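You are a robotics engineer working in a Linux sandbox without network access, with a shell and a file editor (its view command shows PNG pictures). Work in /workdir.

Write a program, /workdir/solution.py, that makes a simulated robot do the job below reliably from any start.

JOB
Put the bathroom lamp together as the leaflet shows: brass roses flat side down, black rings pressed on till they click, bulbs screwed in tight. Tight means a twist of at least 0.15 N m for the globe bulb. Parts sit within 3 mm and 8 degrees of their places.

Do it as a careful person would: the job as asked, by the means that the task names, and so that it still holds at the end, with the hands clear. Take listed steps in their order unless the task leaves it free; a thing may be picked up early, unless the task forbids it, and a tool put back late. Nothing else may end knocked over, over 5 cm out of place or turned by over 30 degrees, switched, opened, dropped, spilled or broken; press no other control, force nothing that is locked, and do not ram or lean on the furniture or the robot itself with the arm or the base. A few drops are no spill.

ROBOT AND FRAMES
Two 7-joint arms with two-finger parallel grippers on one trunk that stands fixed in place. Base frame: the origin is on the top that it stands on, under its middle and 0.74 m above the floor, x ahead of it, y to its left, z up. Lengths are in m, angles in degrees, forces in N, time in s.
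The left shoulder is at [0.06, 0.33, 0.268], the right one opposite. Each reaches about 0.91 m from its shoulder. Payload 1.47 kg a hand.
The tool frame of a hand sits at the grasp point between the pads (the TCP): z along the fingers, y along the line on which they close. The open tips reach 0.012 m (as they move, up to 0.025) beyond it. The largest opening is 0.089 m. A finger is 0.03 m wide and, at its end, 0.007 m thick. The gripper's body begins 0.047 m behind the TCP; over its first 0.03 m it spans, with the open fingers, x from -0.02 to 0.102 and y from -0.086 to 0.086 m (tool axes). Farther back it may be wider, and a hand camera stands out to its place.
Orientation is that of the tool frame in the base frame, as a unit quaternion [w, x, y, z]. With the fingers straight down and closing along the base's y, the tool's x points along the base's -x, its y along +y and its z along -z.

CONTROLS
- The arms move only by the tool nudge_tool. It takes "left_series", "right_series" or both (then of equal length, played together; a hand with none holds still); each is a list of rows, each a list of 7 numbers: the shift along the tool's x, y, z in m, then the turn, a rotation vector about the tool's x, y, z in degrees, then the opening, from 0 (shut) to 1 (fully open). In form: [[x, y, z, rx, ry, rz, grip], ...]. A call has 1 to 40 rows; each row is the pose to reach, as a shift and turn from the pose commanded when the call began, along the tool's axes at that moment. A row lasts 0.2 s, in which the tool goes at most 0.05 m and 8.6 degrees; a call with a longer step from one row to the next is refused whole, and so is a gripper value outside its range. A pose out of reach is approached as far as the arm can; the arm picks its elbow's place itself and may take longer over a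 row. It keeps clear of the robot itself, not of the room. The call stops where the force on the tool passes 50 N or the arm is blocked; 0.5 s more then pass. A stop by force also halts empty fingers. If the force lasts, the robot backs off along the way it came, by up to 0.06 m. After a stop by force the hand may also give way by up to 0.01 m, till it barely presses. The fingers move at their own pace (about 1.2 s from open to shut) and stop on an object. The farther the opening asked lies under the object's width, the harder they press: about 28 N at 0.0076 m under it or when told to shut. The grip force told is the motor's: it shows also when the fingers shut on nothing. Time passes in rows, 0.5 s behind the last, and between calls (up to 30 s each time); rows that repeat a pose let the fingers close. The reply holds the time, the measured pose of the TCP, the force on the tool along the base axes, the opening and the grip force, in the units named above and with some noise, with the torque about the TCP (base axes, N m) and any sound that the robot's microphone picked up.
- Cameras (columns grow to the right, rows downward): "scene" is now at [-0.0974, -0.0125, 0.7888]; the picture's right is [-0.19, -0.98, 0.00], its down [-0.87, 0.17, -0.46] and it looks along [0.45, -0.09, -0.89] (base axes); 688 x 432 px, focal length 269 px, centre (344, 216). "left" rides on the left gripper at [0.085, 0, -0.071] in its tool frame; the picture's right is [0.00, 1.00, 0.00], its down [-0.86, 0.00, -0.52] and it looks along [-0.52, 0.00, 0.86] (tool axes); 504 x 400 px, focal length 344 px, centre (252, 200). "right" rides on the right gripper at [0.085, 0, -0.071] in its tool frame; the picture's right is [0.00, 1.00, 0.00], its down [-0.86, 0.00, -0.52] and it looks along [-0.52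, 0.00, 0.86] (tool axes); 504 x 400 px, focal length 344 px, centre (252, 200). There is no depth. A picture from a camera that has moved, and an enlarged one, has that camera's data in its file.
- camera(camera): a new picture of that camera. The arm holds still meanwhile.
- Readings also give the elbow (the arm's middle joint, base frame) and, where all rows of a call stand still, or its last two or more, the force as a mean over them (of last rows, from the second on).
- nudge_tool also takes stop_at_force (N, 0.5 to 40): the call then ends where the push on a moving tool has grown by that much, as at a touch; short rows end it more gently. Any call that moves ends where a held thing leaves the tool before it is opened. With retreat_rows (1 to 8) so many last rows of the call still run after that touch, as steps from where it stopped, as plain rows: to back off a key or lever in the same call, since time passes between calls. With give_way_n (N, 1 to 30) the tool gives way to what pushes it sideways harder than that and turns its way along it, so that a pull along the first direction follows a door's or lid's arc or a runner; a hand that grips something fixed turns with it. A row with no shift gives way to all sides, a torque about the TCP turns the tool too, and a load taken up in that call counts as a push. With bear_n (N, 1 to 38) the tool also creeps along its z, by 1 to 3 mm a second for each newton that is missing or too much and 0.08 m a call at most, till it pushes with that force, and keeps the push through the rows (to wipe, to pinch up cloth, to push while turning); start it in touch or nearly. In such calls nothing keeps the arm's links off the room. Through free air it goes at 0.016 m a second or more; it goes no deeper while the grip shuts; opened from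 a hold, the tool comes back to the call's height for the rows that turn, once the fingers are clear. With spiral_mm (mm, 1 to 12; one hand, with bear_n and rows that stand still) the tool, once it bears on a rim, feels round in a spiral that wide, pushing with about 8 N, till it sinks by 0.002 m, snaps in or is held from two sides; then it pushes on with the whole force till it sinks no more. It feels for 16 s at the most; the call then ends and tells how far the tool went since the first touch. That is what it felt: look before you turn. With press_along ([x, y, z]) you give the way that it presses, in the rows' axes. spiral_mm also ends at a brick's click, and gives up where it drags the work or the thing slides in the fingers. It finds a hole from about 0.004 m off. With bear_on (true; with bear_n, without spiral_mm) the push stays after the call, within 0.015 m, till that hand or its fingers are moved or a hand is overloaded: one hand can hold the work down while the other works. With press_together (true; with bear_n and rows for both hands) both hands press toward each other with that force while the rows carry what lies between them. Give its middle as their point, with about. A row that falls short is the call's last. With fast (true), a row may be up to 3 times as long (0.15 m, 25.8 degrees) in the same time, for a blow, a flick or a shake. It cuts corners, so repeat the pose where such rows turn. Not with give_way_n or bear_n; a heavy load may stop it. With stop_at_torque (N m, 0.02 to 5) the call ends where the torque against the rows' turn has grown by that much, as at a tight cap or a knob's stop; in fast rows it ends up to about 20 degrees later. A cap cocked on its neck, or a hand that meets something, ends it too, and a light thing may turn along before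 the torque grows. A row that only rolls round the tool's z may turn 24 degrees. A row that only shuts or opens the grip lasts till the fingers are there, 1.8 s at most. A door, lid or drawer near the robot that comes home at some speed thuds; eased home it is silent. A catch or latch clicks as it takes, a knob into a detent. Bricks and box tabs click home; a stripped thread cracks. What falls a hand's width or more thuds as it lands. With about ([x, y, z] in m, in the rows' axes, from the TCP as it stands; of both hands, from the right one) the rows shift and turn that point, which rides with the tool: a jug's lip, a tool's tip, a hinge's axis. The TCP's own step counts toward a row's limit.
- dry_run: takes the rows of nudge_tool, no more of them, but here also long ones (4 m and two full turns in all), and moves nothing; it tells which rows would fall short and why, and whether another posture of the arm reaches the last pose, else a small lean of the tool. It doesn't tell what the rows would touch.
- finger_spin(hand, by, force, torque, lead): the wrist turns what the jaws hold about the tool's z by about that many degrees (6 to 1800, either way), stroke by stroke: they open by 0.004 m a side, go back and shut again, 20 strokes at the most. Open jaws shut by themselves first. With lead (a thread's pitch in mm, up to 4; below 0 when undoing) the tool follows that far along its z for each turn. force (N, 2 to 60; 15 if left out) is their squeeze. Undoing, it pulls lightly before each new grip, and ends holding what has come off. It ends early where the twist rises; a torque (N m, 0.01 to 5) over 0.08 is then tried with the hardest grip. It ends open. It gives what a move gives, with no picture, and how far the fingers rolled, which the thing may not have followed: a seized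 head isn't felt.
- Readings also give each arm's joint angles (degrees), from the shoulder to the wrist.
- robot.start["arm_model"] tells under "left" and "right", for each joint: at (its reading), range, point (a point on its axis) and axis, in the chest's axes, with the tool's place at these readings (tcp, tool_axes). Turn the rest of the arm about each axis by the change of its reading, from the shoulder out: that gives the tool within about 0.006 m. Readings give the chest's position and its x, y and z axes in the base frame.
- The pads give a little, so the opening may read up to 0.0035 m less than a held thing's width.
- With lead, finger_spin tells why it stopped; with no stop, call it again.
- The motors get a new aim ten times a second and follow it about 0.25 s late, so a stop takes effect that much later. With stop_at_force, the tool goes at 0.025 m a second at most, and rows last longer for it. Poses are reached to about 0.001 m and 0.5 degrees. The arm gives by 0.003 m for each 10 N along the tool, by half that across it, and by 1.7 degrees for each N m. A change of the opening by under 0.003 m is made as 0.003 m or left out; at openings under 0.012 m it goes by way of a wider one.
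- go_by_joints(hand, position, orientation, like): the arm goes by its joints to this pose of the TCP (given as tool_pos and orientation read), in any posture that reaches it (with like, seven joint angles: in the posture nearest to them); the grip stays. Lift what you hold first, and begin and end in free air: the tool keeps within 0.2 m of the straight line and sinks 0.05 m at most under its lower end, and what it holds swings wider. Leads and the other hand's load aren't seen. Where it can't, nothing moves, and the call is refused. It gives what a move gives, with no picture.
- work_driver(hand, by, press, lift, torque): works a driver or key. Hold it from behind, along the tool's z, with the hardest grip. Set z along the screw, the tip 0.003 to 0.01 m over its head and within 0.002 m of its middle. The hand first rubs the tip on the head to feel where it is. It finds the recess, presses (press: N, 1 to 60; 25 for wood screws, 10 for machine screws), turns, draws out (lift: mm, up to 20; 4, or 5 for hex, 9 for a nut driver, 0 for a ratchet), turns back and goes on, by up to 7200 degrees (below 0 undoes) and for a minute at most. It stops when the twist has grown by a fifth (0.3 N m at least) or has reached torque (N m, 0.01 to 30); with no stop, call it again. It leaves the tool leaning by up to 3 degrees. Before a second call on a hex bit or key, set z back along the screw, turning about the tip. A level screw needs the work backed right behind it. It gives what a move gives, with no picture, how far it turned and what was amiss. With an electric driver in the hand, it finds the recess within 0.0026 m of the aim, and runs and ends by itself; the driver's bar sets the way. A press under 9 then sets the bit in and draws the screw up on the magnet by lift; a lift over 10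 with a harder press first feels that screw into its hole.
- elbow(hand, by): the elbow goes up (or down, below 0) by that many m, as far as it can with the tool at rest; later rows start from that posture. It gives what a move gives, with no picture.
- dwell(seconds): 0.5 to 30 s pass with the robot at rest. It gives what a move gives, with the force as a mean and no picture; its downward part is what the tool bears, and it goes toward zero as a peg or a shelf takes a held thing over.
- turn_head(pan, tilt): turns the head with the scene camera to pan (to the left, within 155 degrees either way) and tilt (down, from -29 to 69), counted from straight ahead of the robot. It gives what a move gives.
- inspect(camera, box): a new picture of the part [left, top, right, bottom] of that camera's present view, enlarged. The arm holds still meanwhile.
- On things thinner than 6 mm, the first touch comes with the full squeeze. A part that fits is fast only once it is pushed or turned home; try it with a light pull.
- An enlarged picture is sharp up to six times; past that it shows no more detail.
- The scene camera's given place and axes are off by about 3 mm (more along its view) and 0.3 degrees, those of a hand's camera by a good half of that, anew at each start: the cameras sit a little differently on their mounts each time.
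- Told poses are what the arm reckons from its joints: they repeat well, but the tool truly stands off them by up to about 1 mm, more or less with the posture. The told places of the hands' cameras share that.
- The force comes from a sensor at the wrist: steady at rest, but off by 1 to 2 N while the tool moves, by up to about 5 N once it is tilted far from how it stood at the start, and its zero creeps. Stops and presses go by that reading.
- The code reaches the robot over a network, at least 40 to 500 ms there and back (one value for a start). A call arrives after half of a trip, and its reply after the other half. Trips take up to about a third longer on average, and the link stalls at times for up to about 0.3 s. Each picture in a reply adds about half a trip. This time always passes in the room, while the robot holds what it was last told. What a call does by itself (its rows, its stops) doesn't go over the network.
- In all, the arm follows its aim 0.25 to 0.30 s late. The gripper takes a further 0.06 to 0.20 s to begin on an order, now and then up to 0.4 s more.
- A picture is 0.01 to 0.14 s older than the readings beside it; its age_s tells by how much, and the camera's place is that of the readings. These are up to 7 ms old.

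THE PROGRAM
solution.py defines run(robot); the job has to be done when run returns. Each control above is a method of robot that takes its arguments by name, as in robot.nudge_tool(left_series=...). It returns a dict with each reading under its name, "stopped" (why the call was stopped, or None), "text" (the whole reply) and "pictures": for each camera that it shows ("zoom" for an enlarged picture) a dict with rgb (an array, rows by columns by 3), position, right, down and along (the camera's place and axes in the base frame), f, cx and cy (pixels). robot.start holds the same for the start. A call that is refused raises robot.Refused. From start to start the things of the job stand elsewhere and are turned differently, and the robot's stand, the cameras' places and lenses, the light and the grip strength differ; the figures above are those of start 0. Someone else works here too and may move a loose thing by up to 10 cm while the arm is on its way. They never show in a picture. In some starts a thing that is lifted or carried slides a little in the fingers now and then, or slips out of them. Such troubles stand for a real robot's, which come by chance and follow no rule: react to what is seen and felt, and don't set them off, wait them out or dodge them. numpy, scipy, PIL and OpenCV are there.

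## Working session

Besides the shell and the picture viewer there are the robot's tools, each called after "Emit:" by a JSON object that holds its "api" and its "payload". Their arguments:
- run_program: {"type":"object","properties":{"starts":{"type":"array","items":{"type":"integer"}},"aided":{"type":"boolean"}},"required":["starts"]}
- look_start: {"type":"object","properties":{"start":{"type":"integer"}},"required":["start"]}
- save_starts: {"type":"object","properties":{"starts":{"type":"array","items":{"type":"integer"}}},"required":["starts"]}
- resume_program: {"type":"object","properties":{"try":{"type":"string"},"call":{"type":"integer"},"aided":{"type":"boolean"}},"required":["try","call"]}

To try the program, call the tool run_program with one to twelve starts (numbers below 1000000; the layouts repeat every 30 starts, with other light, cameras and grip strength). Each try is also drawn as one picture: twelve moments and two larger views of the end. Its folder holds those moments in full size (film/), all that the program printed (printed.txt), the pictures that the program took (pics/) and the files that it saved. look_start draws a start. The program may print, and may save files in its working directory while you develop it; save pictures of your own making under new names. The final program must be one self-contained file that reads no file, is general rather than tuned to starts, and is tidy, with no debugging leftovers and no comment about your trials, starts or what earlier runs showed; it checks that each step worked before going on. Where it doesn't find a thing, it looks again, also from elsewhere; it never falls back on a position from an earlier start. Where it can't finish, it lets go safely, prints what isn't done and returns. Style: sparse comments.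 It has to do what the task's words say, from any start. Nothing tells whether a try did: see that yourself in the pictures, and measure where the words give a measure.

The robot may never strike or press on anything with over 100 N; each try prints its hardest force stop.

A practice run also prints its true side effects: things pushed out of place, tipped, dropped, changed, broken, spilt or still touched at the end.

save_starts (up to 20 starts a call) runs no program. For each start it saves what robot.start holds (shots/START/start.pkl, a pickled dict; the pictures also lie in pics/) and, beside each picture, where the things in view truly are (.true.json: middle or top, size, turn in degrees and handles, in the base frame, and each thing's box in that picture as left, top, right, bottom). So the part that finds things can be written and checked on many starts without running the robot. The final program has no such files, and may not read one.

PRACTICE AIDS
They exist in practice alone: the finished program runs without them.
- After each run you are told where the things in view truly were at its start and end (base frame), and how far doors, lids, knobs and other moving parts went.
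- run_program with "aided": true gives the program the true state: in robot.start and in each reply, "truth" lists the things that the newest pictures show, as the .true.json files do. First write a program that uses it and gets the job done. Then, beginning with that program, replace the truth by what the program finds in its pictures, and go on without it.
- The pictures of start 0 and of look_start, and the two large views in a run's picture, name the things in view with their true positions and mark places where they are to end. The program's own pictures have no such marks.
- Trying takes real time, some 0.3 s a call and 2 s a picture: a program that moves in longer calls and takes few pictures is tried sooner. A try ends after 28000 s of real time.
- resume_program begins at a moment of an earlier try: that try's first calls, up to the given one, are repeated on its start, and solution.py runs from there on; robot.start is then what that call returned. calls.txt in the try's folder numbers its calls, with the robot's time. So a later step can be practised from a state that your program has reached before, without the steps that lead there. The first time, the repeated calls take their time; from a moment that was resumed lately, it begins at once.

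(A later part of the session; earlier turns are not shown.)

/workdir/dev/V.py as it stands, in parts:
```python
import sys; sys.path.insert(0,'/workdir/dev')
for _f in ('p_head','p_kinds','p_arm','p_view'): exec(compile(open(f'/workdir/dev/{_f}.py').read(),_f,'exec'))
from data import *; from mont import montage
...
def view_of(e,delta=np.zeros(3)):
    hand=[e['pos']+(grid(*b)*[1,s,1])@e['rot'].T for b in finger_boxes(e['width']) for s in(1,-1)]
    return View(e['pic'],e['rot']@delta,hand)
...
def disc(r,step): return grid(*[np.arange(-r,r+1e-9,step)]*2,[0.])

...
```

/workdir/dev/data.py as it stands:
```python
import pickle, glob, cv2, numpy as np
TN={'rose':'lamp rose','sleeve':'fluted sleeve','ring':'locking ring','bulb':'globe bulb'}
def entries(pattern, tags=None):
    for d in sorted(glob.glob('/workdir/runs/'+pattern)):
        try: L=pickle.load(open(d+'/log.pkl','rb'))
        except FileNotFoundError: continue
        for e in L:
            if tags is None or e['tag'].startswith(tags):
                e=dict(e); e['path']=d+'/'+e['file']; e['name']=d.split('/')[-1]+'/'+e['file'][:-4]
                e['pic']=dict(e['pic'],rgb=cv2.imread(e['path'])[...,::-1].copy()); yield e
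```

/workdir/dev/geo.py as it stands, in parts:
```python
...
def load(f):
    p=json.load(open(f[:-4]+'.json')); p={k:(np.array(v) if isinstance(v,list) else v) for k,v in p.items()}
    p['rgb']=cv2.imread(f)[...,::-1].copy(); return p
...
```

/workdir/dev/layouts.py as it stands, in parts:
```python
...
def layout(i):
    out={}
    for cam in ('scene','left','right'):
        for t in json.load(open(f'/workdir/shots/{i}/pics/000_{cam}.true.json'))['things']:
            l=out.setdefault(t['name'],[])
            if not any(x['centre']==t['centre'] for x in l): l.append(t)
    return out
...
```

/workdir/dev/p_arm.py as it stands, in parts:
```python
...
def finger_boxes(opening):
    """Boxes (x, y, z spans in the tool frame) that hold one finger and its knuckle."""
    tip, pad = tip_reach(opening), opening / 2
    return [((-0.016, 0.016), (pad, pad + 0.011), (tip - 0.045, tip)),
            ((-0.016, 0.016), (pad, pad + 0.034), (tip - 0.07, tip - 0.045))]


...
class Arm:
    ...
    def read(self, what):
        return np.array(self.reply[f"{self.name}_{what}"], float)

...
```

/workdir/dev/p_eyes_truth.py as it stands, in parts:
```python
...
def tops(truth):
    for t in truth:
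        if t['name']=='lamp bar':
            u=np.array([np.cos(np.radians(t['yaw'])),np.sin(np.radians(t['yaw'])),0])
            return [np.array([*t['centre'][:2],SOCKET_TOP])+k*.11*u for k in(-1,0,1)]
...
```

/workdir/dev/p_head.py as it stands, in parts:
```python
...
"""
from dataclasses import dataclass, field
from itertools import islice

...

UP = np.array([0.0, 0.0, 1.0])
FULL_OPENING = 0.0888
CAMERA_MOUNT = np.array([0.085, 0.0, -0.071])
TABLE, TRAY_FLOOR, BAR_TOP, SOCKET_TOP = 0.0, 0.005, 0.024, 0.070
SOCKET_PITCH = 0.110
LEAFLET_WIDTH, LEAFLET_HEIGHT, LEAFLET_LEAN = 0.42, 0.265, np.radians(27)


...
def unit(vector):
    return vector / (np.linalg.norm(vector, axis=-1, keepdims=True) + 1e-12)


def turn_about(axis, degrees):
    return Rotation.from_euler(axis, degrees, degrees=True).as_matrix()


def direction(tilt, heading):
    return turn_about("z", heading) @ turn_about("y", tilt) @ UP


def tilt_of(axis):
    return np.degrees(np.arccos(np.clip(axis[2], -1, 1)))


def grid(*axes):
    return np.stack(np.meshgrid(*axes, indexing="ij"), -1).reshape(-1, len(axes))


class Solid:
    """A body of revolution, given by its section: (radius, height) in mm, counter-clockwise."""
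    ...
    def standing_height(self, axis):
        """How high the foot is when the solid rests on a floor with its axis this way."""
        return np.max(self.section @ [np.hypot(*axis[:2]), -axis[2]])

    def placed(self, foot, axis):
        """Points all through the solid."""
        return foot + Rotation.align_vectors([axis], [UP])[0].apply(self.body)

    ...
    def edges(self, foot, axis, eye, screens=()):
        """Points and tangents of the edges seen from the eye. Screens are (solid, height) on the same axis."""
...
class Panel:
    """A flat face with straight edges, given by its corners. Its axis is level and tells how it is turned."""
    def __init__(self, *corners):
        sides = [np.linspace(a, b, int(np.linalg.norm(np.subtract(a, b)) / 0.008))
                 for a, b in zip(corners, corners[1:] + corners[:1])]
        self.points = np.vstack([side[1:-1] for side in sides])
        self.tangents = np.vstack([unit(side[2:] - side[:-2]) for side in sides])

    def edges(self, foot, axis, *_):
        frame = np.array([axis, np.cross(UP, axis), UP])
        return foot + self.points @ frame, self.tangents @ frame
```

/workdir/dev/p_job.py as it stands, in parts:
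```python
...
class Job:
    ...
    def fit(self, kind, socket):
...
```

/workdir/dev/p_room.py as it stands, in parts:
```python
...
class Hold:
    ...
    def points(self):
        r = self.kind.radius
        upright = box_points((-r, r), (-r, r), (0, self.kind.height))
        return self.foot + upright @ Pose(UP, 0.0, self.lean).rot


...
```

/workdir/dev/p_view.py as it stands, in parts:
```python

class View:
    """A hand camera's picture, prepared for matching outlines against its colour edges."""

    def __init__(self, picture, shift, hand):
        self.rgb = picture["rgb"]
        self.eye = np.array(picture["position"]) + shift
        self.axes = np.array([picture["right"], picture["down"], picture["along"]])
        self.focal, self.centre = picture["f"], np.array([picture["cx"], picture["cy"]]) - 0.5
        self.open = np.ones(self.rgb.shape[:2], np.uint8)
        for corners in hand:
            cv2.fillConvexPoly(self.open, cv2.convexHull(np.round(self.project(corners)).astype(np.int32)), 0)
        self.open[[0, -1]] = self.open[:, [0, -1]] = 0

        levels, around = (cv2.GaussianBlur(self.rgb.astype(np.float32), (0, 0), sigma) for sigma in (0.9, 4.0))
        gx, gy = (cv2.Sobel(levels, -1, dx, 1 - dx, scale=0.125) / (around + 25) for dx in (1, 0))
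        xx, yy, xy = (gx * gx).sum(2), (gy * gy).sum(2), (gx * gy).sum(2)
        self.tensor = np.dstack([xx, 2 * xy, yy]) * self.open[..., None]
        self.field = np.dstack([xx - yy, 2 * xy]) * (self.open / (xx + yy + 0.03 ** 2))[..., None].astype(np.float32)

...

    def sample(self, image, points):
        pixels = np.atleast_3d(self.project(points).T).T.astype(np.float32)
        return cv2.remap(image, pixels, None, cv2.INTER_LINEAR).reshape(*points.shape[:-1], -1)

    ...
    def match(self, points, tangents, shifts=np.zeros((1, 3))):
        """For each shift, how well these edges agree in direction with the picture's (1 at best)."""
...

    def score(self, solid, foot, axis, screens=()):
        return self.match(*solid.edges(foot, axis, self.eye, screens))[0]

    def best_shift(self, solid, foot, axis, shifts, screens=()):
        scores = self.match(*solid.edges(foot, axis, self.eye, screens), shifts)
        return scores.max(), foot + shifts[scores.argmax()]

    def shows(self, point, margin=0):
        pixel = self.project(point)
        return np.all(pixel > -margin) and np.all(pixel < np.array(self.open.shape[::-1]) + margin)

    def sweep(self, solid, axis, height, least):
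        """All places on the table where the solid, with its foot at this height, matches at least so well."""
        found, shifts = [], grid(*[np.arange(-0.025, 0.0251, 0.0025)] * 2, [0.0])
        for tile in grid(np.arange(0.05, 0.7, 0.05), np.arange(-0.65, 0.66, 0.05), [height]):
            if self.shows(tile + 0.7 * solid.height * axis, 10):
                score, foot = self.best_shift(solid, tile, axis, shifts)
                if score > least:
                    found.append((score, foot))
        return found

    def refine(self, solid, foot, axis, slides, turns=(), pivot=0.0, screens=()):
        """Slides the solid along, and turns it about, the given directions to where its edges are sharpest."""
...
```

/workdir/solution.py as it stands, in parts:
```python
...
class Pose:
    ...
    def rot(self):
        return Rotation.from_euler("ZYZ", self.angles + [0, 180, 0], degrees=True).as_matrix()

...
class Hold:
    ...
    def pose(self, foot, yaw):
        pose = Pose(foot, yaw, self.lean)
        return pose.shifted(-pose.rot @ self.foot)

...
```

View /workdir/dev/a.png

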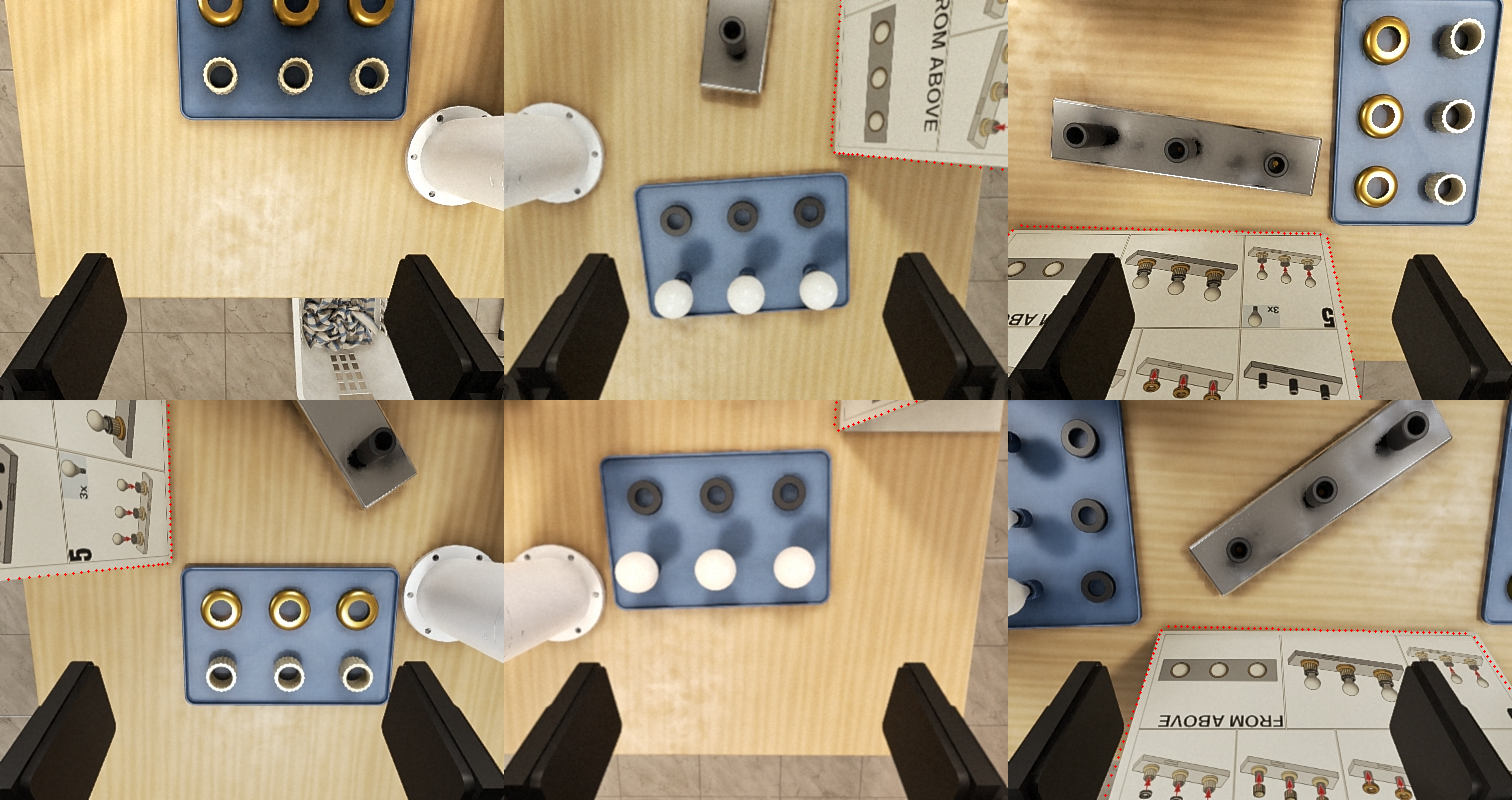

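```bash
cd /workdir/dev; cat > t7.py <<'E'
from V import *
import time, collections, layouts
LEAFLET=Panel((0,-.21,0),(0,.21,0),(.135,.21,.265),(.135,-.21,.265))
out=[]
t0=time.time()
for i in range(40):
    st=pickle.load(open(f'/workdir/shots/{i}/start.pkl','rb')); L=layouts.layout(i)
    v=View(st['pictures']['scene'],np.zeros(3),[])
    shifts=disc(.048,.004)
    c=[]
    for tile in grid(np.arange(.3,.66,.1),np.arange(-.2,.21,.1),[0.]):
        for h in np.arange(-9,9.1,1.5):
            c.append((*v.best_shift(LEAFLET,tile,direction(90,h),shifts),h))
    c.sort(key=lambda x:-x[0]); s,f,h=c[0]
    t=L['bathroom lamp leaflet'][0]; y=t['yaw']+90; tf=np.array(t['centre'])-turn_about('z',y)@[.0965,0,0]
    other=next(x for x in c if np.linalg.norm(x[1]-f)>.02)
    out.append('%d: %.2f/%.2f %s %.1f'%(i,s,other[0],((f-tf)[:2]*1000).round().astype(int),h-y))
print(' | '.join(out),(time.time()-t0)/40)
G=collections.defaultdict(list)
for e in entries('0[12]*','survey'): G[e['name'].split('/')[0]].append(e)
for n,es in G.items():
    if len(es)<3: continue
    vs=[view_of(e) for e in es[:3]]; L=layouts.layout(int(n.split('start')[1]))
    P=grid(np.arange(0,.7,.002),np.arange(-.65,.65,.002),[.011]).reshape(350,-1,3)
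    blue=0
    for v in vs:
        c=v.sample(v.rgb,P).astype(float); blue=blue|((c[...,2]>1.1*c[...,0]+8)&(v.sample(v.open,P)[...,0]>0))
    for c in cv2.findContours(cv2.morphologyEx(blue.astype(np.uint8),cv2.MORPH_OPEN,np.ones((2,2))),cv2.RETR_EXTERNAL,cv2.CHAIN_APPROX_SIMPLE)[0]:
        if cv2.contourArea(c)>300:
            (x,y),size,a=cv2.minAreaRect(P[c[:,0,1],c[:,0,0],:2].astype(np.float32))
            t=min((L[k][0] for k in L if 'tray' in k),key=lambda t:abs(t['centre'][1]-y))
            print(n,(np.array([x,y])-t['centre'][:2]).round(3),np.round(size,3),round((a-t['yaw']+45)%90-45,1))
E
python3 t7.py
```

```text
0: 0.53/0.42 [12 -2] 0.5 | 1: 0.46/0.33 [10 -2] 0.0 | 2: 0.46/0.45 [12  5] -0.5 | 3: 0.48/0.44 [ 8 -4] 0.0 | 4: 0.48/0.44 [23 -4] 3.0 | 5: 0.61/0.40 [4 4] 0.0 | 6: 0.58/0.40 [20 -4] 0.0 | 7: 0.49/0.39 [20 -4] 1.5 | 8: 0.60/0.55 [12 -4] 0.0 | 9: 0.59/0.50 [15 -2] 1.0 | 10: 0.55/0.41 [ 22 -10] 0.0 | 11: 0.52/0.52 [-244   30] 0.0 | 12: 0.48/0.38 [-4 -8] 0.0 | 13: 0.57/0.41 [-8 -8] 0.0 | 14: 0.66/0.50 [2 8] 0.0 | 15: 0.35/0.34 [-4 -2] 0.0 | 16: 0.48/0.40 [0 2] 0.0 | 17: 0.42/0.38 [6 1] 0.5 | 18: 0.52/0.39 [4 0] 0.0 | 19: 0.47/0.43 [6 4] 0.0 | 20: 0.50/0.35 [14  2] 0.0 | 21: 0.54/0.39 [8 6] 0.0 | 22: 0.46/0.41 [16 -8] 0.0 | 23: 0.43/0.42 [12  0] 0.0 | 24: 0.55/0.41 [10  2] 0.0 | 25: 0.54/0.41 [6 4] 0.0 | 26: 0.59/0.41 [16  0] 0.0 | 27: 0.45/0.39 [10  4] 0.0 | 28: 0.43/0.39 [-16   8] -3.0 | 29: 0.64/0.40 [ 8 -4] 0.0 | 30: 0.58/0.43 [0 6] 0.5 | 31: 0.41/0.36 [14  2] 0.0 | 32: 0.40/0.38 [ 4 -3] -0.5 | 33: 0.43/0.36 [16  0] 0.0 | 34: 0.52/0.39 [15 -4] 1.5 | 35: 0.52/0.44 [4 0] 0.0 | 36: 0.67/0.47 [8 0] 1.5 | 37: 0.75/0.49 [8 0] 0.0 | 38: 0.68/0.45 [20 12] 0.0 | 39: 0.52/0.37 [3 6] -0.5 2.430027538537979
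012_start6 [0.001 0.006] [0.275 0.186] -0.2
012_start6 [0.001 0.004] [0.188 0.278] 0.0
013_start18 [0.004 0.001] [0.19 0.28] 0.0
013_start18 [-0.     0.002] [0.277 0.187] -0.2
018_start18 [0.004 0.001] [0.19 0.28] 0.0
018_start18 [-0.     0.002] [0.277 0.187] -0.2
018_start22 [0.004 0.005] [0.193 0.277] -0.0
018_start22 [0.003 0.001] [0.195 0.276] 0.7
018_start29 [0.    0.004] [0.195 0.278] 0.1
018_start29 [-0.019  0.68 ] [0.189 0.274] -1.4
018_start3 [0.001 0.003] [0.277 0.188] 0.3
018_start3 [ 0.004 -0.   ] [0.279 0.192] -0.3
019_start17 [0.002 0.005] [0.278 0.198] 0.3
019_start17 [0.    0.001] [0.189 0.279] 0.1
020_start17 [0.002 0.005] [0.278 0.197] 0.4
020_start17 [0.    0.001] [0.189 0.279] 0.2
```

```bash
cd /workdir/dev; cat > t6.py <<'E'
from V import *
import time, collections, layouts
BAR=Panel((-.165,-.038,BAR_TOP),(.165,-.038,BAR_TOP),(.165,.038,BAR_TOP),(-.165,.038,BAR_TOP))
LEAFLET=Panel((0,-.21,0),(0,.21,0),(.135,.21,.265),(.135,-.21,.265))
G=collections.defaultdict(list)
for e in entries('0[12]*','survey'):
    G[e['name'].split('/')[0]].append(e)
def contrast(v,points,tangents,shifts):
    inward=unit(np.cross(np.cross(tangents[0],tangents[len(tangents)//2-8]),tangents))
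    inward=points.mean(0)-points; inward=unit(inward-tangents*(inward*tangents).sum(1)[:,None])
    a,b=(v.sample(v.blue,points+s*0.007*inward+shifts[:,None])[...,0] for s in(1,-1))
    return np.nan_to_num(np.clip((a-b)/0.1,-1,1)).mean(1)
for n,es in G.items():
    if len(es)<3: continue
    es=es[:3]; vs=[view_of(e) for e in es]; L=layouts.layout(int(n.split('start')[1]))
    for v in vs:
        c=cv2.GaussianBlur(v.rgb.astype(np.float32),(0,0),1.5)+8; v.blue=np.where(v.open>0,c[...,2]/c[...,0],np.nan).astype(np.float32)
    t0=time.time()
    shifts=grid(np.arange(.25,.66,.005),np.arange(-.25,.25,.005),[0.])
    c=[]
    for h in np.arange(-9,9.1,1.5):
        s=sum(contrast(v,*LEAFLET.edges(np.zeros(3),direction(90,h)),shifts) for v in vs)
        c+=[(s[i],shifts[i],h) for i in np.argsort(-s)[:400]]
    c.sort(key=lambda x:-x[0]); s,f,h=c[0]
    t=L['bathroom lamp leaflet'][0]; y=t['yaw']+90; tf=np.array(t['centre'])-turn_about('z',y)@[.0965,0,0]
    other=next(x for x in c if np.linalg.norm(x[1]-f)>.03)
    print(n,'leaf %.2f'%s,(f-tf)[:2].round(3),h-y,'2nd %.2f'%other[0],(other[1]-f).round(3),'%.1fs'%(time.time()-t0))
    t0=time.time()
    shifts=grid(np.arange(.1,.5,.006),np.arange(-.2,.2,.006),[0.]); c=[]
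    for h in np.arange(0,180,3):
        s=sum(contrast(v,*BAR.edges(np.zeros(3),direction(90,h)),shifts) for v in vs)
        c+=[(s[i],shifts[i],h) for i in np.argsort(-s)[:400]]
    c.sort(key=lambda x:-x[0]); s,f,h=c[0]; b=L['lamp bar'][0]
    other=next(x for x in c if np.linalg.norm(x[1]-f)>.03)
    print('   bar %.2f'%s,(f[:2]-b['centre'][:2]).round(4),(h-b['yaw']+90)%180-90,'2nd %.2f'%other[0],(other[1]-f).round(3),'%.1fs'%(time.time()-t0))
E
python3 t6.py
```

```text
012_start6 leaf 0.72 [-0.     0.005] -1.5 2nd 0.48 [-0.155 -0.02   0.   ] 5.8s
   bar 1.32 [ 0.    -0.001] -1.0 2nd 1.05 [-0.006 -0.042  0.   ] 7.0s
013_start18 leaf 0.75 [-0.  0.] 0.0 2nd 0.50 [ 0.    -0.035  0.   ] 5.0s
   bar 1.32 [-0.004  0.   ] -2.0 2nd 1.02 [-0.018  0.03   0.   ] 6.6s
018_start18 leaf 0.74 [-0.  0.] 0.0 2nd 0.51 [ 0.    -0.035  0.   ] 5.2s
   bar 1.30 [-0.004  0.   ] -2.0 2nd 1.02 [-0.018  0.03   0.   ] 7.1s
018_start22 leaf 0.65 [-0.  0.] 0.0 2nd 0.43 [ 0.005 -0.035  0.   ] 5.9s
   bar 0.93 [ 0.001 -0.002] 2.0 2nd 0.72 [0.024 0.018 0.   ] 7.3s
018_start29 leaf 0.73 [-0.  0.] 0.0 2nd 0.45 [ 0.    -0.035  0.   ] 5.6s
   bar 1.43 [0.001 0.004] -1.0 2nd 1.34 [0.048 0.024 0.   ] 7.3s
018_start3 leaf 0.76 [0.005 0.   ] 0.0 2nd 0.46 [ 0.   -0.04  0.  ] 6.0s
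   bar 1.59 [ 0.003 -0.001] -2.0 2nd 1.25 [-0.018 -0.036  0.   ] 7.0s
019_start17 leaf 0.54 [0.001 0.002] 0.5 2nd 0.50 [-0.16   0.015  0.   ] 5.7s
   bar 1.42 [-0.002  0.002] 0.0 2nd 1.00 [ 0.006 -0.036  0.   ] 7.3s
020_start17 leaf 0.54 [0.001 0.002] 0.5 2nd 0.51 [-0.16   0.015  0.   ] 5.8s
   bar 1.42 [-0.002  0.002] 0.0 2nd 1.00 [ 0.006 -0.036  0.   ] 7.1s
```

```bash
cd /workdir/dev; mkdir -p old; cp p_*.py old/
python3 - <<'E'
s=open('p_head.py').read()
s=s.replace('''TABLE, TRAY_FLOOR, BAR_TOP, SOCKET_TOP = 0.0, 0.005, 0.024, 0.070
SOCKET_PITCH = 0.110
LEAFLET_WIDTH, LEAFLET_HEIGHT, LEAFLET_LEAN = 0.42, 0.265, np.radians(27)
''','''TRAY_FLOOR, TRAY_RIM, CUP_TOP, BAR_TOP, SOCKET_TOP = 0.005, 0.011, 0.021, 0.024, 0.070
BAR_HALF, SOCKET_PITCH = np.array([0.165, 0.038]), 0.110
LEAFLET_HALF, LEAFLET_HEIGHT, LEAFLET_DEPTH = 0.21, 0.265, 0.135
''')
s=s.replace('''UP = np.array([0.0, 0.0, 1.0])
''','''UP = np.array([0.0, 0.0, 1.0])
LEVEL = np.eye(3)[:2]
''')
s=s.replace('''def grid(*axes):
    return np.stack(np.meshgrid(*axes, indexing="ij"), -1).reshape(-1, len(axes))
''','''def heading_of(vector):
    return np.degrees(np.arctan2(vector[1], vector[0]))


def apart(a, b):
    return np.linalg.norm((a - b)[..., :2], axis=-1)


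def grid(*axes):
    return np.stack(np.meshgrid(*axes, indexing="ij"), -1).reshape(-1, len(axes))


def patch(reach, step):
    return grid(*[np.arange(-reach, reach + 1e-6, step)] * 2, [0.0])
''')
s=s.replace('''        self.points = np.vstack([side[1:-1] for side in sides])
''','''        self.corners = np.array(corners)
        self.points = np.vstack([side[1:-1] for side in sides])
''')
open('p_head.py','w').write(s)
E
cat > p_kinds.py <<'E'


BAR = Panel(*[(*BAR_HALF * signs, BAR_TOP) for signs in ((-1, -1), (1, -1), (1, 1), (-1, 1))])
LEAFLET = Panel((0, -LEAFLET_HALF, 0), (0, LEAFLET_HALF, 0),
                (LEAFLET_DEPTH, LEAFLET_HALF, LEAFLET_HEIGHT), (LEAFLET_DEPTH, -LEAFLET_HALF, LEAFLET_HEIGHT))
SOCKET = Solid([(0, 0), (13.5, 0), (13.5, 44.5), (12, 46), (9.25, 46), (7.5, 43), (7.5, 20), (0, 20)],
               creases=[(9.25, 46)])
GLOBE = [(22.6 * np.cos(a), 57.5 + 22.6 * np.sin(a)) for a in np.radians(np.linspace(-30, 90, 9))]


@dataclass(frozen=True, eq=False)
class Kind:
    name: str
    solid: Solid
    seat: float         # height of its foot on the lamp
    engaged: float      # height of its foot below which it is safely on the socket
    waist: float        # where it is gripped, above its foot
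    depth: float        # how far the fingertips should reach past the waist
    squeeze: float
    tilts: tuple        # in which it can come to rest
    red: tuple          # range of its red level
    blueness: tuple     # range of its blue over its red

    @property
    def radius(self):
        return self.solid.radius

    @property
    def height(self):
        return self.solid.height

    @property
    def rests(self):
        headings = range(0, 180 if self is SLEEVE else 360, 12)
        return [direction(tilt, heading) for tilt in self.tilts for heading in (headings if tilt % 180 else [0])]


ROSE = Kind("rose", Solid([(15.6, 0), (26, 0), (26, 7.3), (25.6, 9.1), (24.4, 10.9), (22.7, 12.2), (19.8, 13),
                           (14.2, 13), (14.3, 2.1)], creases=[(15.6, 0), (26, 0), (14.2, 13)]),
            seat=0.024, engaged=0.045, waist=0.005, depth=0.0075, squeeze=0.008,
            tilts=(0, 180, 90), red=(80, 270), blueness=(0.0, 0.68))
SLEEVE = Kind("sleeve", Solid([(15.5, 0), (18.8, 0), (18.8, 26), (15.5, 26)],
                              creases=[(15.5, 0), (18.8, 0), (18.8, 26), (15.5, 26)]),
              seat=0.037, engaged=0.055, waist=0.013, depth=0.009, squeeze=0.008,
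              tilts=(0, 90), red=(90, 270), blueness=(0.5, 1.08))
RING = Kind("ring", Solid([(15.5, 0), (20, 0), (20, 9.5), (19.1, 10.3), (11.2, 10.3), (10.8, 5.5), (14.5, 4.5)],
                          creases=[(15.5, 0), (20, 0), (19.1, 10.3), (11.2, 10.3)]),
            seat=0.064, engaged=0.0675, waist=0.005, depth=0.0045, squeeze=0.008,
            tilts=(0, 180, 90), red=(0, 160), blueness=(0.65, 1.22))
BULB = Kind("bulb", Solid([(0, 0), (3.4, 0), (6.8, 1.7), (6.8, 19.2), (10.5, 29), (15, 38), *GLOBE],
                          creases=[(6.8, 19.2)]),
            seat=0.0505, engaged=0.063, waist=0.0575, depth=0.0156, squeeze=0.005,
            tilts=(0, 74.5), red=(150, 270), blueness=(0.74, 1.12))
KINDS = (ROSE, SLEEVE, RING, BULB)
E
cat > p_room.py <<'E'


@dataclass(eq=False)
class Block:
    """An upright prism over a rectangle with rounded corners; a hollow one is only its wall."""
    centre: np.ndarray
    top: float
    rounding: float = 0.0
    half: tuple = (0.0, 0.0)
    heading: float = 0.0
    hollow: bool = False

    def beside(self, points):
        cos, sin = np.cos(np.radians(self.heading)), np.sin(np.radians(self.heading))
        x, y = points[..., 0] - self.centre[0], points[..., 1] - self.centre[1]
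        x, y = np.abs(x * cos + y * sin) - self.half[0], np.abs(y * cos - x * sin) - self.half[1]
        out = np.hypot(np.maximum(x, 0), np.maximum(y, 0)) - self.rounding
        return np.maximum(out, -0.005 - np.maximum(x, y)) if self.hollow else out

    def distance(self, points):
        return np.hypot(np.maximum(self.beside(points), 0), np.maximum(points[:, 2] - self.top, 0)).min()


@dataclass(eq=False)
class Part:
    kind: Kind
    foot: np.ndarray
    axis: np.ndarray
    score: float = 0.0

    @property
    def waist(self):
        return self.foot + self.kind.waist * self.axis

    @property
    def lying(self):
        return abs(self.axis[2]) < 0.6

    @cached_property
    def block(self):
        radius, height, level = self.kind.radius, self.kind.height, np.hypot(*self.axis[:2])
        return Block(self.foot + height / 2 * self.axis, self.foot[2] + self.kind.solid.standing_height(-self.axis),
                     radius * abs(self.axis[2]), (height / 2 * level, radius * level), heading_of(self.axis))

    def overlaps(self, other):
        middles = [(part.waist, part.block.centre) for part in (self, other)]
        return any(apart(a, b) < 0.022 for a in middles[0] for b in middles[1])


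@dataclass(eq=False)
class Socket:
    place: np.ndarray
    fitted: list = field(default_factory=list)

    def at(self, height):
        return np.array([*self.place[:2], height])

    @property
    def stack(self):
        return [(SOCKET, BAR_TOP)] + [(kind.solid, kind.seat) for kind in self.fitted]

    @property
    def blocks(self):
        return [Block(self.place, height + solid.height, solid.radius) for solid, height in self.stack]

    def screens(self, solid, height):
        return [(other, level - height) for other, level in self.stack if other is not solid]

    @property
    def landmark(self):
        """What shows the socket's place best: the ring and the bulb hide the socket itself."""
        return self.stack[-1 if RING in self.fitted else 0]


class Room:
    """What is known to stand on the table."""

    def __init__(self):
        self.parts, self.sockets, self.trays, self.cups = [], [], [], []
        self.bar = self.leaflet = None

    def loose(self, kind):
        return [part for part in self.parts if part.kind is kind]

    def wanting(self, kind):
        return [socket for socket in self.sockets if kind not in socket.fitted]

    def floor(self, place):
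        return max((block.top for block in (*self.trays, self.bar) if block.beside(place) <= 0), default=0.0)

    def lift_needed(self, points, blocks=()):
        """How far these points have to rise to clear the low things, and the given ones, under them."""
        rims = [replace(tray, top=TRAY_RIM, hollow=True) for tray in self.trays]
        tops = [np.where(block.beside(points) < 0.002, block.top, 0.0)
                for block in (*self.trays, *rims, *self.cups, self.bar, *blocks)]
        return np.max(np.max(tops, 0) + 0.001 - points[:, 2])

    def gap(self, poses, points, ignore=None):
        """The least distance between these tool points and the parts, the sockets or the leaflet."""
        points = np.vstack([pose.pos + points @ pose.rot.T for pose in poses])
        blocks = [part.block for part in self.parts if part is not ignore]
        blocks += [block for socket in self.sockets if socket is not ignore for block in socket.blocks]
        foot, heading = self.leaflet
        behind, aside, z = ((points - foot) @ turn_about("z", heading)).T
        face = (z * LEAFLET_DEPTH - behind * LEAFLET_HEIGHT) / np.hypot(LEAFLET_DEPTH, LEAFLET_HEIGHT)
        leaflet = np.max([face, np.abs(aside) - LEAFLET_HALF, z - LEAFLET_HEIGHT, behind - 0.2], 0).min()
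        low = points[points[:, 2] < max(z.min(), 0.16) + 0.001]
        return min(leaflet - 0.004, *(block.distance(low) for block in blocks))
E
python3 - <<'E'
s=open('/workdir/dev/p_head.py').read()
s=s.replace('from dataclasses import dataclass, field\n','from dataclasses import dataclass, field, replace\nfrom functools import cached_property, lru_cache\n')
open('/workdir/dev/p_head.py','w').write(s)
s=open('/workdir/dev/p_view.py').read()
s=s.replace('''
class View:''','''

class View:''',1)
s=s.replace("def __init__(self, picture, shift, hand):","def __init__(self, picture, shift, hidden):").replace("for corners in hand:","for corners in hidden:")
s=s.replace('''        gx, gy = (cv2.Sobel''','''        self.blueness = np.where(self.open, (levels[..., 2] + 8) / (levels[..., 0] + 8), np.nan).astype(np.float32)
        gx, gy = (cv2.Sobel''')
s=s.replace('''    def sample(self, image, points):''','''    def slid_to(self, point, height):
        """The point on the same line of sight at this height."""
        return self.eye + (point - self.eye) * (height - self.eye[2]) / (point[2] - self.eye[2])

    def sample(self, image, points):''')
s=s.replace('''    def score(self, solid, foot, axis, screens=()):''','''    def match_panel(self, panel, foot, axis, shifts):
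        """As match, plus how much of the rim parts something paler inside from the wood outside."""
        points, tangents = panel.edges(foot, axis)
        inward = points.mean(0) - points
        inward = 0.007 * unit(inward - tangents * (inward * tangents).sum(1, keepdims=True))
        inside, outside = (self.sample(self.blueness, points + side + shifts[:, None]) for side in (inward, -inward))
        contrast = np.nan_to_num(np.clip((inside - outside) / 0.1, -1, 1)).mean((1, 2))
        return self.match(points, tangents, shifts) + contrast

    def has_colour(self, kind, foot, axis):
        points = kind.solid.placed(foot, axis)
        blueness = self.sample(self.blueness, points)[:, 0]
        seen = np.isfinite(blueness) & (self.sample(self.open, points)[:, 0] > 0)
        if seen.mean() < 0.5:
            return False
        red = np.median(self.sample(self.rgb, points[seen])[:, 0])
        # Brass glares white in places.
        blueness = np.percentile(blueness[seen], 15 if kind is ROSE else 50)
        return kind.red[0] <= red <= kind.red[1] and kind.blueness[0] < blueness < kind.blueness[1]

    def score(self, solid, foot, axis, screens=()):''')
s=s.replace("found, shifts = [], grid(*[np.arange(-0.025, 0.0251, 0.0025)] * 2, [0.0])","found, shifts = [], patch(0.025, 0.0025)")
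open('/workdir/dev/p_view.py','w').write(s)
E
cat > p_eyes.py <<'E'


class Eyes:
    """Turns the hand cameras' pictures into what the room holds."""

    def __init__(self, room):
        self.room = room
        self.phantoms = []

    def view(self, shot, for_search=False):
        picture, shift, hidden = shot
        if for_search:
            foot, heading = self.room.leaflet
            hidden = hidden + [foot + LEAFLET.corners @ turn_about("z", heading).T]
            hidden += [solid.placed(socket.at(height), UP)
                       for socket in self.room.sockets for solid, height in socket.stack]
        return View(picture, shift, hidden)

    def find_trays(self, views):
        table = grid(np.arange(0, 0.7, 0.002), np.arange(-0.65, 0.65, 0.002), [TRAY_RIM]).reshape(350, -1, 3)
        blue = np.any([view.sample(view.blueness, table) > 1.13 for view in views], 0).astype(np.uint8)
        blue = cv2.morphologyEx(blue, cv2.MORPH_OPEN, np.ones((2, 2)))
        for outline in cv2.findContours(blue, cv2.RETR_EXTERNAL, cv2.CHAIN_APPROX_SIMPLE)[0]:
            centre, size, heading = cv2.minAreaRect(table[outline[:, 0, 1], outline[:, 0, 0], :2].astype(np.float32))
            if np.abs(np.sort(size) - [0.19, 0.28]).max() < 0.02:
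                tray = Block(np.array(centre), TRAY_FLOOR, 0.0, np.where(np.array(size) > 0.235, 0.14, 0.095), heading)
                self.room.trays = [old for old in self.room.trays if old.beside(tray.centre) > 0.05] + [tray]
        return len(self.room.trays) == 2

    def find_panel(self, views, panel, places, headings, shifts):
        fits = []
        for place in places:
            for heading in headings:
                scores = sum(view.match_panel(panel, place, direction(90, heading), shifts) for view in views)
                fits.append((scores.max(), place + shifts[scores.argmax()], heading))
        return max(fits, key=lambda fit: fit[0])

    def find_leaflet(self, views):
        places = grid(np.arange(0.35, 0.66, 0.1), np.arange(-0.2, 0.21, 0.1), [0.0])
        _, foot, heading = self.find_panel(views, LEAFLET, places, range(-12, 13, 3), patch(0.048, 0.006))
        score, *leaflet = self.find_panel(views, LEAFLET, [foot], heading + np.arange(-3, 4), patch(0.01, 0.002))
        note('leaflet', score, *leaflet)  #dev
        if score > 0.6:
            self.room.leaflet = leaflet
        return score > 0.6

    def find_sockets(self, views):
        """Takes each likely socket for the middle one, and keeps that which the bar and both others bear out."""
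        sockets = self.room.sockets or [Socket(np.zeros(3)) for _ in range(3)]
        solid, height = sockets[1].landmark
        marks = sorted((mark for view in views for mark in view.sweep(solid, UP, height, 0.35)), key=lambda m: -m[0])
        fits = []
        for _, middle in marks[:16]:
            score, _, heading = self.find_panel(views, BAR, [middle * [1, 1, 0]], range(0, 180, 2), np.zeros((1, 3)))
            along = direction(90, heading)
            along *= 1 if along @ (sockets[2].place - sockets[0].place) >= 0 else -1
            seen = [max((self.sight(view, Socket(middle + k * SOCKET_PITCH * along, socket.fitted))
                         for view in views), key=lambda fit: fit[0]) for k, socket in zip((-1, 0, 1), sockets)]
            fits.append((score + sum(fit[0] for fit in seen), seen))
        _, seen = max(fits, key=lambda fit: fit[0], default=(0, [(0, None)]))
        note('sockets', [round(float(f[0]), 2) for f in sorted(fits, key=lambda f: -f[0])[:5]], *[x for f in seen for x in f])  #dev
        if min(score for score, _ in seen) < 0.5:
            return False
        for socket, (_, place) in zip(sockets, seen):
            socket.place = place
        self.room.sockets = sockets
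        self.room.bar = Block(sockets[1].place, BAR_TOP, 0.0, BAR_HALF, heading_of(sockets[2].place - sockets[0].place))
        return True

    def sight(self, view, socket):
        """How well, and where exactly, the view shows this socket."""
        solid, height = socket.landmark
        screens = socket.screens(solid, height)
        if not view.shows(socket.at(height + solid.height)):
            return 0.0, socket.place
        _, foot = view.best_shift(solid, socket.at(height), UP, patch(0.008, 0.0008), screens)
        foot, _ = view.refine(solid, foot, UP, LEVEL, screens=screens)
        return view.score(solid, foot, UP, screens), foot

    def settle(self, view, kind, foot, axis):
        """The part fitted near there, resting on whatever floor is at that place."""
        floor = self.room.floor(view.slid_to(foot + kind.waist * axis, (foot + kind.waist * axis)[2]))
        height = floor + kind.solid.standing_height(axis) + kind.waist * axis[2]
        foot = view.slid_to(foot + kind.waist * axis, height) - kind.waist * axis
        foot, axis = view.refine(kind.solid, foot, axis, LEVEL, [UP] if abs(axis[2]) < 0.6 else [], kind.waist)
        return Part(kind, foot, axis, view.score(kind.solid, foot, axis) * view.has_colour(kind, foot, axis))

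    def scan(self, shot, sought=None):
        """Renews the list of loose parts within this picture. Only the sought kind is looked for in every pose."""
        view, found = self.view(shot, for_search=True), []
        for kind in filter(self.room.wanting, KINDS):
            rough = [Part(kind, foot, axis, score) for axis in (kind.rests if kind is sought else [UP])
                     for score, foot in view.sweep(kind.solid, axis, kind.solid.standing_height(axis) + 0.003, 0.4)]
            rough = [part for part in rough if view.has_colour(kind, part.foot, part.axis)]
            found += [self.settle(view, kind, part.foot, part.axis) for part in distinct(rough)]
        found = [part for part in found if self.plausible(part)]
        unseen = [part for part in self.room.parts if not view.shows_all(part.kind.solid.placed(part.foot, part.axis))
                  or part.kind is not sought and tilt_of(part.axis) > 5]
        self.room.parts = distinct(found + unseen)

    def plausible(self, part):
        doubted = any(part.kind is phantom.kind and part.overlaps(phantom) for phantom in self.phantoms)
        return (part.score > (0.75 if doubted else 0.5)
                and min(apart(part.waist, SHOULDER * [1, side, 1]) for side in (1, -1)) > 0.075
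                and (part.kind is not BULB or part.lying or self.room.floor(part.foot) == TRAY_FLOOR))


def distinct(parts):
    kept = []
    for part in sorted(parts, key=lambda part: -part.score):
        if not any(part.overlaps(other) for other in kept):
            kept.append(part)
    return kept
E
python3 - <<'E'
s=open('/workdir/dev/p_view.py').read()
s=s.replace('''    def sweep(self''','''    def shows_all(self, points):
        return self.sample(self.open, points).mean() > 0.95

    def sweep(self''')
open('/workdir/dev/p_view.py','w').write(s)
s=open('/workdir/dev/p_head.py').read()
s=s.replace('CAMERA_MOUNT =','SHOULDER = np.array([0.06, 0.33, 0.268])\nCAMERA_MOUNT =')
open('/workdir/dev/p_head.py','w').write(s)
s=open('/workdir/dev/V.py').read()
s=s.replace("'p_view'):","'p_view','p_room','p_eyes'):")
s+='''
def note(*a): print(*[np.round(x,4).tolist() if isinstance(x,(np.ndarray,float,np.floating)) else x for x in a])
def shot_of(e,delta=np.zeros(3)): return e['pic'],e['rot']@delta,[e['pos']+(grid(*b)*[1,s,1])@e['rot'].T for b in finger_boxes(e['width']) for s in(1,-1)]
def report(room,truth):
    out=[]
    for k in KINDS:
        T=[t for t in truth if t['name']==TN[k.name] and t['foot_top_z'][0]<0.023]; o=[]
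        for p in room.loose(k):
            d,t=min([(apart(p.block.centre,np.array(t['centre'])),t) for t in T]+[(1,None)],key=lambda x:x[0])
            if d<.015: T.remove(t); o.append('%.2f'%p.score+('' if abs(tilt_of(p.axis)-t['tilt'])<10 or (k is SLEEVE and t['tilt']>170) else '(tilt %.0f vs %.0f)'%(tilt_of(p.axis),t['tilt']))+('' if d<.005 else '(d%.0f)'%(d*1000)))
            else: o.append('FALSE%.2f@%s/%.0f'%(p.score,p.foot[:2].round(2),tilt_of(p.axis)))
        out.append(k.name+' '+' '.join(o)+''.join(' MISS%s/%.0f'%(t['centre'][:2],t['tilt']) for t in T))
    return ' | '.join(out)
'''
open('/workdir/dev/V.py','w').write(s)
E
cat > t8.py <<'E'
from V import *
import time, collections
G=collections.defaultdict(list)
for e in entries('0[12]*','survey'): G[e['name'].split('/')[0]].append(e)
for n,es in G.items():
    if len(es)<3 or n.startswith(('013','019')): continue
    room=Room(); eyes=Eyes(room); shots=[shot_of(e) for e in es[:3]]; vs=[eyes.view(s) for s in shots]
    t0=time.time(); r=eyes.find_trays(vs),eyes.find_leaflet(vs); t1=time.time(); r+=(eyes.find_sockets(vs),); t2=time.time()
    for s in shots: eyes.scan(s)
    T={str(t['centre']):t for e in es[:3] for t in e['truth']}.values()
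    print(n,r,report(room,T),'%.1f %.1f %.1f'%(t1-t0,t2-t1,time.time()-t2))
    if n.startswith(('020','018_start29')):
        k=19 if n.startswith('020') else 9
        es=[e for e in es if k<=int(e['file'][1:4])<k+3]
        if k==9: room.sockets[0].fitted=[]
        T={str(t['centre']):t for e in es for t in e['truth']}.values()
        for sought in KINDS:
            t0=time.time()
            for e in es: eyes.scan(shot_of(e),sought)
            print('  ',sought.name,report(room,T),'%.0fs'%(time.time()-t0))
E
python3 t8.py
```

```text
leaflet 1.494 [0.422, -0.116, 0.0] -1
sockets [5.05, 3.63, 3.34, 3.24, 3.24] 0.8893 [0.2943, -0.1977, 0.024] 0.893 [0.3097, -0.0887, 0.024] 0.8453 [0.3253, 0.0195, 0.024]
012_start6 (True, np.True_, True) rose 0.90 0.90 0.86 | sleeve 0.86 0.82 0.80 FALSE0.66@[0.33 0.02]/0 | ring 0.87 0.86 0.86 FALSE0.53@[ 0.3  -0.18]/0 | bulb 0.83 0.79 0.77 4.8 2.7 8.5
leaflet 1.5965 [0.422, 0.078, 0.0] 0
sockets [5.12, 3.51, 3.46, 2.67, 2.6] 0.919 [0.3088, -0.0217, 0.024] 0.8759 [0.2456, 0.0698, 0.024] 0.906 [0.1825, 0.1615, 0.024]
018_start18 (True, np.True_, True) rose 0.95 0.94 0.92 | sleeve 0.88 0.88 0.86 | ring 0.84(d5) 0.84(d6) 0.81 FALSE0.64@[ 0.31 -0.02]/0 FALSE0.52@[0.25 0.07]/0 FALSE0.51@[0.2  0.17]/0 | bulb 0.96 0.96 0.96 4.9 2.4 8.7
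leaflet 1.3964 [0.422, -0.026, 0.0] 0
sockets [3.53, 2.9, 2.67, 2.5, 1.9] 0.0 [0.1583, -0.0677, 0.024] 0.8862 [0.2443, -0.0003, 0.024] 0.8394 [0.3303, 0.0665, 0.024]
018_start22 (True, np.True_, False) rose  MISS[0.184, 0.29]/0 MISS[0.272, 0.28]/0 MISS[0.359, 0.269]/0 | sleeve  MISS[0.194, 0.374]/0 MISS[0.281, 0.364]/0 MISS[0.369, 0.354]/0 | ring  MISS[0.212, -0.314]/0 MISS[0.3, -0.318]/0 MISS[0.388, -0.323]/0 | bulb  MISS[0.207, -0.399]/0 MISS[0.295, -0.403]/0 MISS[0.383, -0.408]/0 4.7 2.4 0.1
leaflet 1.6504 [0.42, 0.08, 0.0] 0
sockets [4.55, 4.53, 3.95, 3.95, 2.33] 0.0 [0.1429, 0.0859, 0.024] 0.9013 [0.2413, 0.1385, 0.024] 0.8926 [0.3373, 0.1902, 0.024]
018_start29 (True, np.True_, False) rose  MISS[0.199, 0.383]/0 MISS[0.287, 0.379]/0 MISS[0.375, 0.376]/0 | sleeve  MISS[0.203, 0.468]/0 MISS[0.291, 0.464]/0 MISS[0.379, 0.461]/0 | ring  MISS[0.221, -0.216]/0 MISS[0.309, -0.218]/0 MISS[0.397, -0.22]/0 | bulb  MISS[0.22, -0.301]/0 MISS[0.307, -0.303]/0 MISS[0.395, -0.305]/0 5.0 2.7 0.1Traceback (most recent call last):
  File "/workdir/dev/t8.py", line 15, in <module>
    if k==9: room.sockets[0].fitted=[]
             ~~~~~~~~~~~~^^^
IndexError: list index out of range
```

```bash
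cd /workdir/dev; python3 - <<'E'
s=open('p_view.py').read()
s=s.replace('''        self.open[[0, -1]] =''','''        self.open = cv2.erode(self.open, np.ones((7, 7)))
        self.open[[0, -1]] =''')
open('p_view.py','w').write(s)
s=open('p_eyes.py').read()
s=s.replace('''                and (part.kind is not BULB''','''                and min(apart(part.waist, socket.place) for socket in self.room.sockets) > 0.025
                and (part.kind is not BULB''')
s=s.replace("if min(score for score, _ in seen) < 0.5:","if sorted(score for score, _ in seen)[DEVK] < 0.5:")
open('p_eyes.py','w').write(s)
E
sed -i 's/^G=collections/import V; V.DEVK=1\nG=collections/' t8.py; python3 t8.py | grep -v '^leaflet\|^sockets'
```

```text
Still running in the background as job /tmp/bash_jobs.1000/d4f6dd39cfe4 (pid 3281).
```

```bash
sleep 200; cat /tmp/bash_jobs.1000/d4f6dd39cfe4/stdout; ps aux | grep t8 | head -3
```

```text
012_start6 (True, np.True_, True) rose 0.90 0.90 0.86 | sleeve 0.86 0.82 0.80 | ring 0.87 0.86 0.86 | bulb 0.83 0.79 0.77 4.7 2.8 9.4
018_start18 (True, np.True_, True) rose 0.95 0.94 0.92 | sleeve 0.88 0.88 0.86 | ring 0.84(d5) 0.84(d6) 0.81 | bulb 0.96 0.96 0.96 5.2 2.6 9.3
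018_start22 (True, np.True_, True) rose 0.95 0.89 0.88 | sleeve 0.91 0.89 0.87 | ring 0.90 0.87 0.84 | bulb 0.94 0.91 0.83 FALSE0.74@[0.27 0.24]/0 FALSE0.73@[0.35 0.24]/0 4.9 2.5 8.1
018_start29 (True, np.True_, True) rose 0.95 0.92 0.92 | sleeve 0.87 0.85 0.83 | ring 0.88 0.86 0.85 | bulb 0.97 0.96 0.96 5.0 2.7 9.0
   rose rose 0.92 FALSE0.72@[0.14 0.14]/90 FALSE0.70@[0.12 0.13]/90 FALSE0.63@[ 0.04 -0.41]/90 FALSE0.58@[ 0.44 -0.15]/90 FALSE0.56@[0.34 0.23]/90 FALSE0.53@[0.16 0.05]/90 FALSE0.51@[0.37 0.16]/90 MISS[0.319, 0.41]/180 | sleeve FALSE0.87@[0.2  0.47]/0 0.83 0.76 | ring 0.86 0.86 0.85 | bulb 0.97 0.96 0.96 FALSE0.92@[0.32 0.39]/0 77s
   sleeve rose 0.92 FALSE0.72@[0.14 0.14]/90 FALSE0.70@[0.12 0.13]/90 FALSE0.63@[ 0.04 -0.41]/90 FALSE0.58@[ 0.44 -0.15]/90 FALSE0.56@[0.34 0.23]/90 FALSE0.53@[0.16 0.05]/90 FALSE0.51@[0.37 0.16]/90 MISS[0.319, 0.41]/180 | sleeve FALSE0.87@[0.2  0.47]/0 0.83 0.76 FALSE0.70@[0.15 0.1 ]/90 FALSE0.66@[ 0.1  -0.41]/90 FALSE0.61@[0.22 0.14]/90 FALSE0.60@[0.06 0.24]/90 FALSE0.53@[0.39 0.21]/90 FALSE0.52@[ 0.33 -0.6 ]/90 FALSE0.51@[ 0.46 -0.18]/90 | ring 0.86 0.86 0.85 | bulb 0.97 0.96 0.96 FALSE0.92@[0.32 0.39]/0 41s
   ring rose 0.92 FALSE0.72@[0.14 0.14]/90 FALSE0.70@[0.12 0.13]/90 FALSE0.63@[ 0.04 -0.41]/90 FALSE0.58@[ 0.44 -0.15]/90 FALSE0.53@[0.16 0.05]/90 FALSE0.51@[0.37 0.16]/90 MISS[0.319, 0.41]/180 | sleeve FALSE0.87@[0.2  0.47]/0 0.83 0.76 FALSE0.70@[0.15 0.1 ]/90 FALSE0.66@[ 0.1  -0.41]/90 FALSE0.61@[0.22 0.14]/90 FALSE0.60@[0.06 0.24]/90 FALSE0.53@[0.39 0.21]/90 FALSE0.52@[ 0.33 -0.6 ]/90 FALSE0.51@[ 0.46 -0.18]/90 | ring 0.86 0.86 0.85 FALSE0.57@[0.35 0.23]/90 FALSE0.57@[0.1  0.53]/90 FALSE0.56@[ 0.57 -0.2 ]/90 | bulb 0.97 0.96 0.96 FALSE0.92@[0.32 0.39]/0 81s
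   bulb rose 0.92 FALSE0.72@[0.14 0.14]/90 FALSE0.70@[0.12 0.13]/90 FALSE0.63@[ 0.04 -0.41]/90 FALSE0.58@[ 0.44 -0.15]/90 FALSE0.53@[0.16 0.05]/90 FALSE0.51@[0.37 0.16]/90 MISS[0.319, 0.41]/180 | sleeve FALSE0.87@[0.2  0.47]/0 0.83 0.76 FALSE0.70@[0.15 0.1 ]/90 FALSE0.66@[ 0.1  -0.41]/90 FALSE0.61@[0.22 0.14]/90 FALSE0.60@[0.06 0.24]/90 FALSE0.53@[0.39 0.21]/90 FALSE0.52@[ 0.33 -0.6 ]/90 FALSE0.51@[ 0.46 -0.18]/90 | ring 0.86 0.86 0.85 FALSE0.57@[0.35 0.23]/90 FALSE0.57@[0.1  0.53]/90 FALSE0.56@[ 0.57 -0.2 ]/90 | bulb 0.97 0.96 0.96 FALSE0.92@[0.32 0.39]/0 64s
018_start3 (True, np.True_, True) rose 0.91 0.87 0.86 | sleeve 0.86 0.82 0.82 | ring 0.87 0.85 0.84 | bulb FALSE0.92@[0.28 0.15]/0 0.80 0.79 0.78 5.7 3.2 10.4
020_start17 (True, np.True_, True) rose 0.92 0.90 0.89 | sleeve 0.92 0.91 0.87 | ring 0.89 0.88 0.83 | bulb 0.94 0.91 MISS[0.487, -0.399]/0 5.7 3.0 9.7
   rose rose 0.91 0.90 0.90 FALSE0.64@[0.04 0.41]/90 FALSE0.62@[ 0.04 -0.41]/90 FALSE0.60@[0.47 0.21]/90 FALSE0.55@[ 0.29 -0.1 ]/90 FALSE0.53@[ 0.36 -0.17]/90 FALSE0.52@[0.23 0.28]/90 | sleeve 0.88 0.87 MISS[0.3, 0.144]/90 | ring 0.90 0.88 0.84 | bulb 0.94 FALSE0.73@[0.29 0.25]/0 MISS[0.201, -0.124]/74 MISS[0.271, -0.1]/74 80s
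   sleeve rose 0.91 0.90 0.90 FALSE0.64@[0.04 0.41]/90 FALSE0.62@[ 0.04 -0.41]/90 FALSE0.60@[0.47 0.21]/90 FALSE0.55@[ 0.29 -0.1 ]/90 FALSE0.53@[ 0.36 -0.17]/90 | sleeve 0.88 0.87 0.73 FALSE0.61@[ 0.28 -0.11]/90 FALSE0.60@[0.43 0.19]/90 FALSE0.56@[ 0.23 -0.28]/90 FALSE0.55@[0.22 0.28]/90 FALSE0.55@[ 0.37 -0.14]/90 FALSE0.54@[ 0.42 -0.2 ]/90 | ring 0.90 0.88 0.84 | bulb 0.94 FALSE0.73@[0.29 0.25]/0 MISS[0.201, -0.124]/74 MISS[0.271, -0.1]/74 45s
   ring rose 0.91 0.90 0.90 FALSE0.64@[0.04 0.41]/90 FALSE0.62@[ 0.04 -0.41]/90 FALSE0.55@[ 0.29 -0.1 ]/90 FALSE0.53@[ 0.36 -0.17]/90 | sleeve 0.88 0.87 0.73 FALSE0.61@[ 0.28 -0.11]/90 FALSE0.56@[ 0.23 -0.28]/90 FALSE0.55@[0.22 0.28]/90 FALSE0.54@[ 0.42 -0.2 ]/90 | ring 0.90 0.88 0.84 FALSE0.75@[0.47 0.23]/90 FALSE0.56@[ 0.37 -0.14]/90 FALSE0.55@[0.34 0.04]/90 | bulb 0.94 FALSE0.73@[0.29 0.25]/0 MISS[0.201, -0.124]/74 MISS[0.271, -0.1]/74 83s
   bulb rose 0.91 0.90 0.90 FALSE0.64@[0.04 0.41]/90 FALSE0.62@[ 0.04 -0.41]/90 FALSE0.55@[ 0.29 -0.1 ]/90 FALSE0.53@[ 0.36 -0.17]/90 | sleeve 0.88 0.87 0.73 FALSE0.56@[ 0.23 -0.28]/90 FALSE0.55@[0.22 0.28]/90 FALSE0.54@[ 0.42 -0.2 ]/90 | ring 0.90 0.88 0.84 FALSE0.75@[0.47 0.23]/90 FALSE0.56@[ 0.37 -0.14]/90 FALSE0.55@[0.34 0.04]/90 | bulb 0.94 0.85 0.82 FALSE0.73@[0.29 0.25]/0 62s
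agent     3411  0.0  0.0   4320  2684 ?        S    12:00   0:00 grep t8
```

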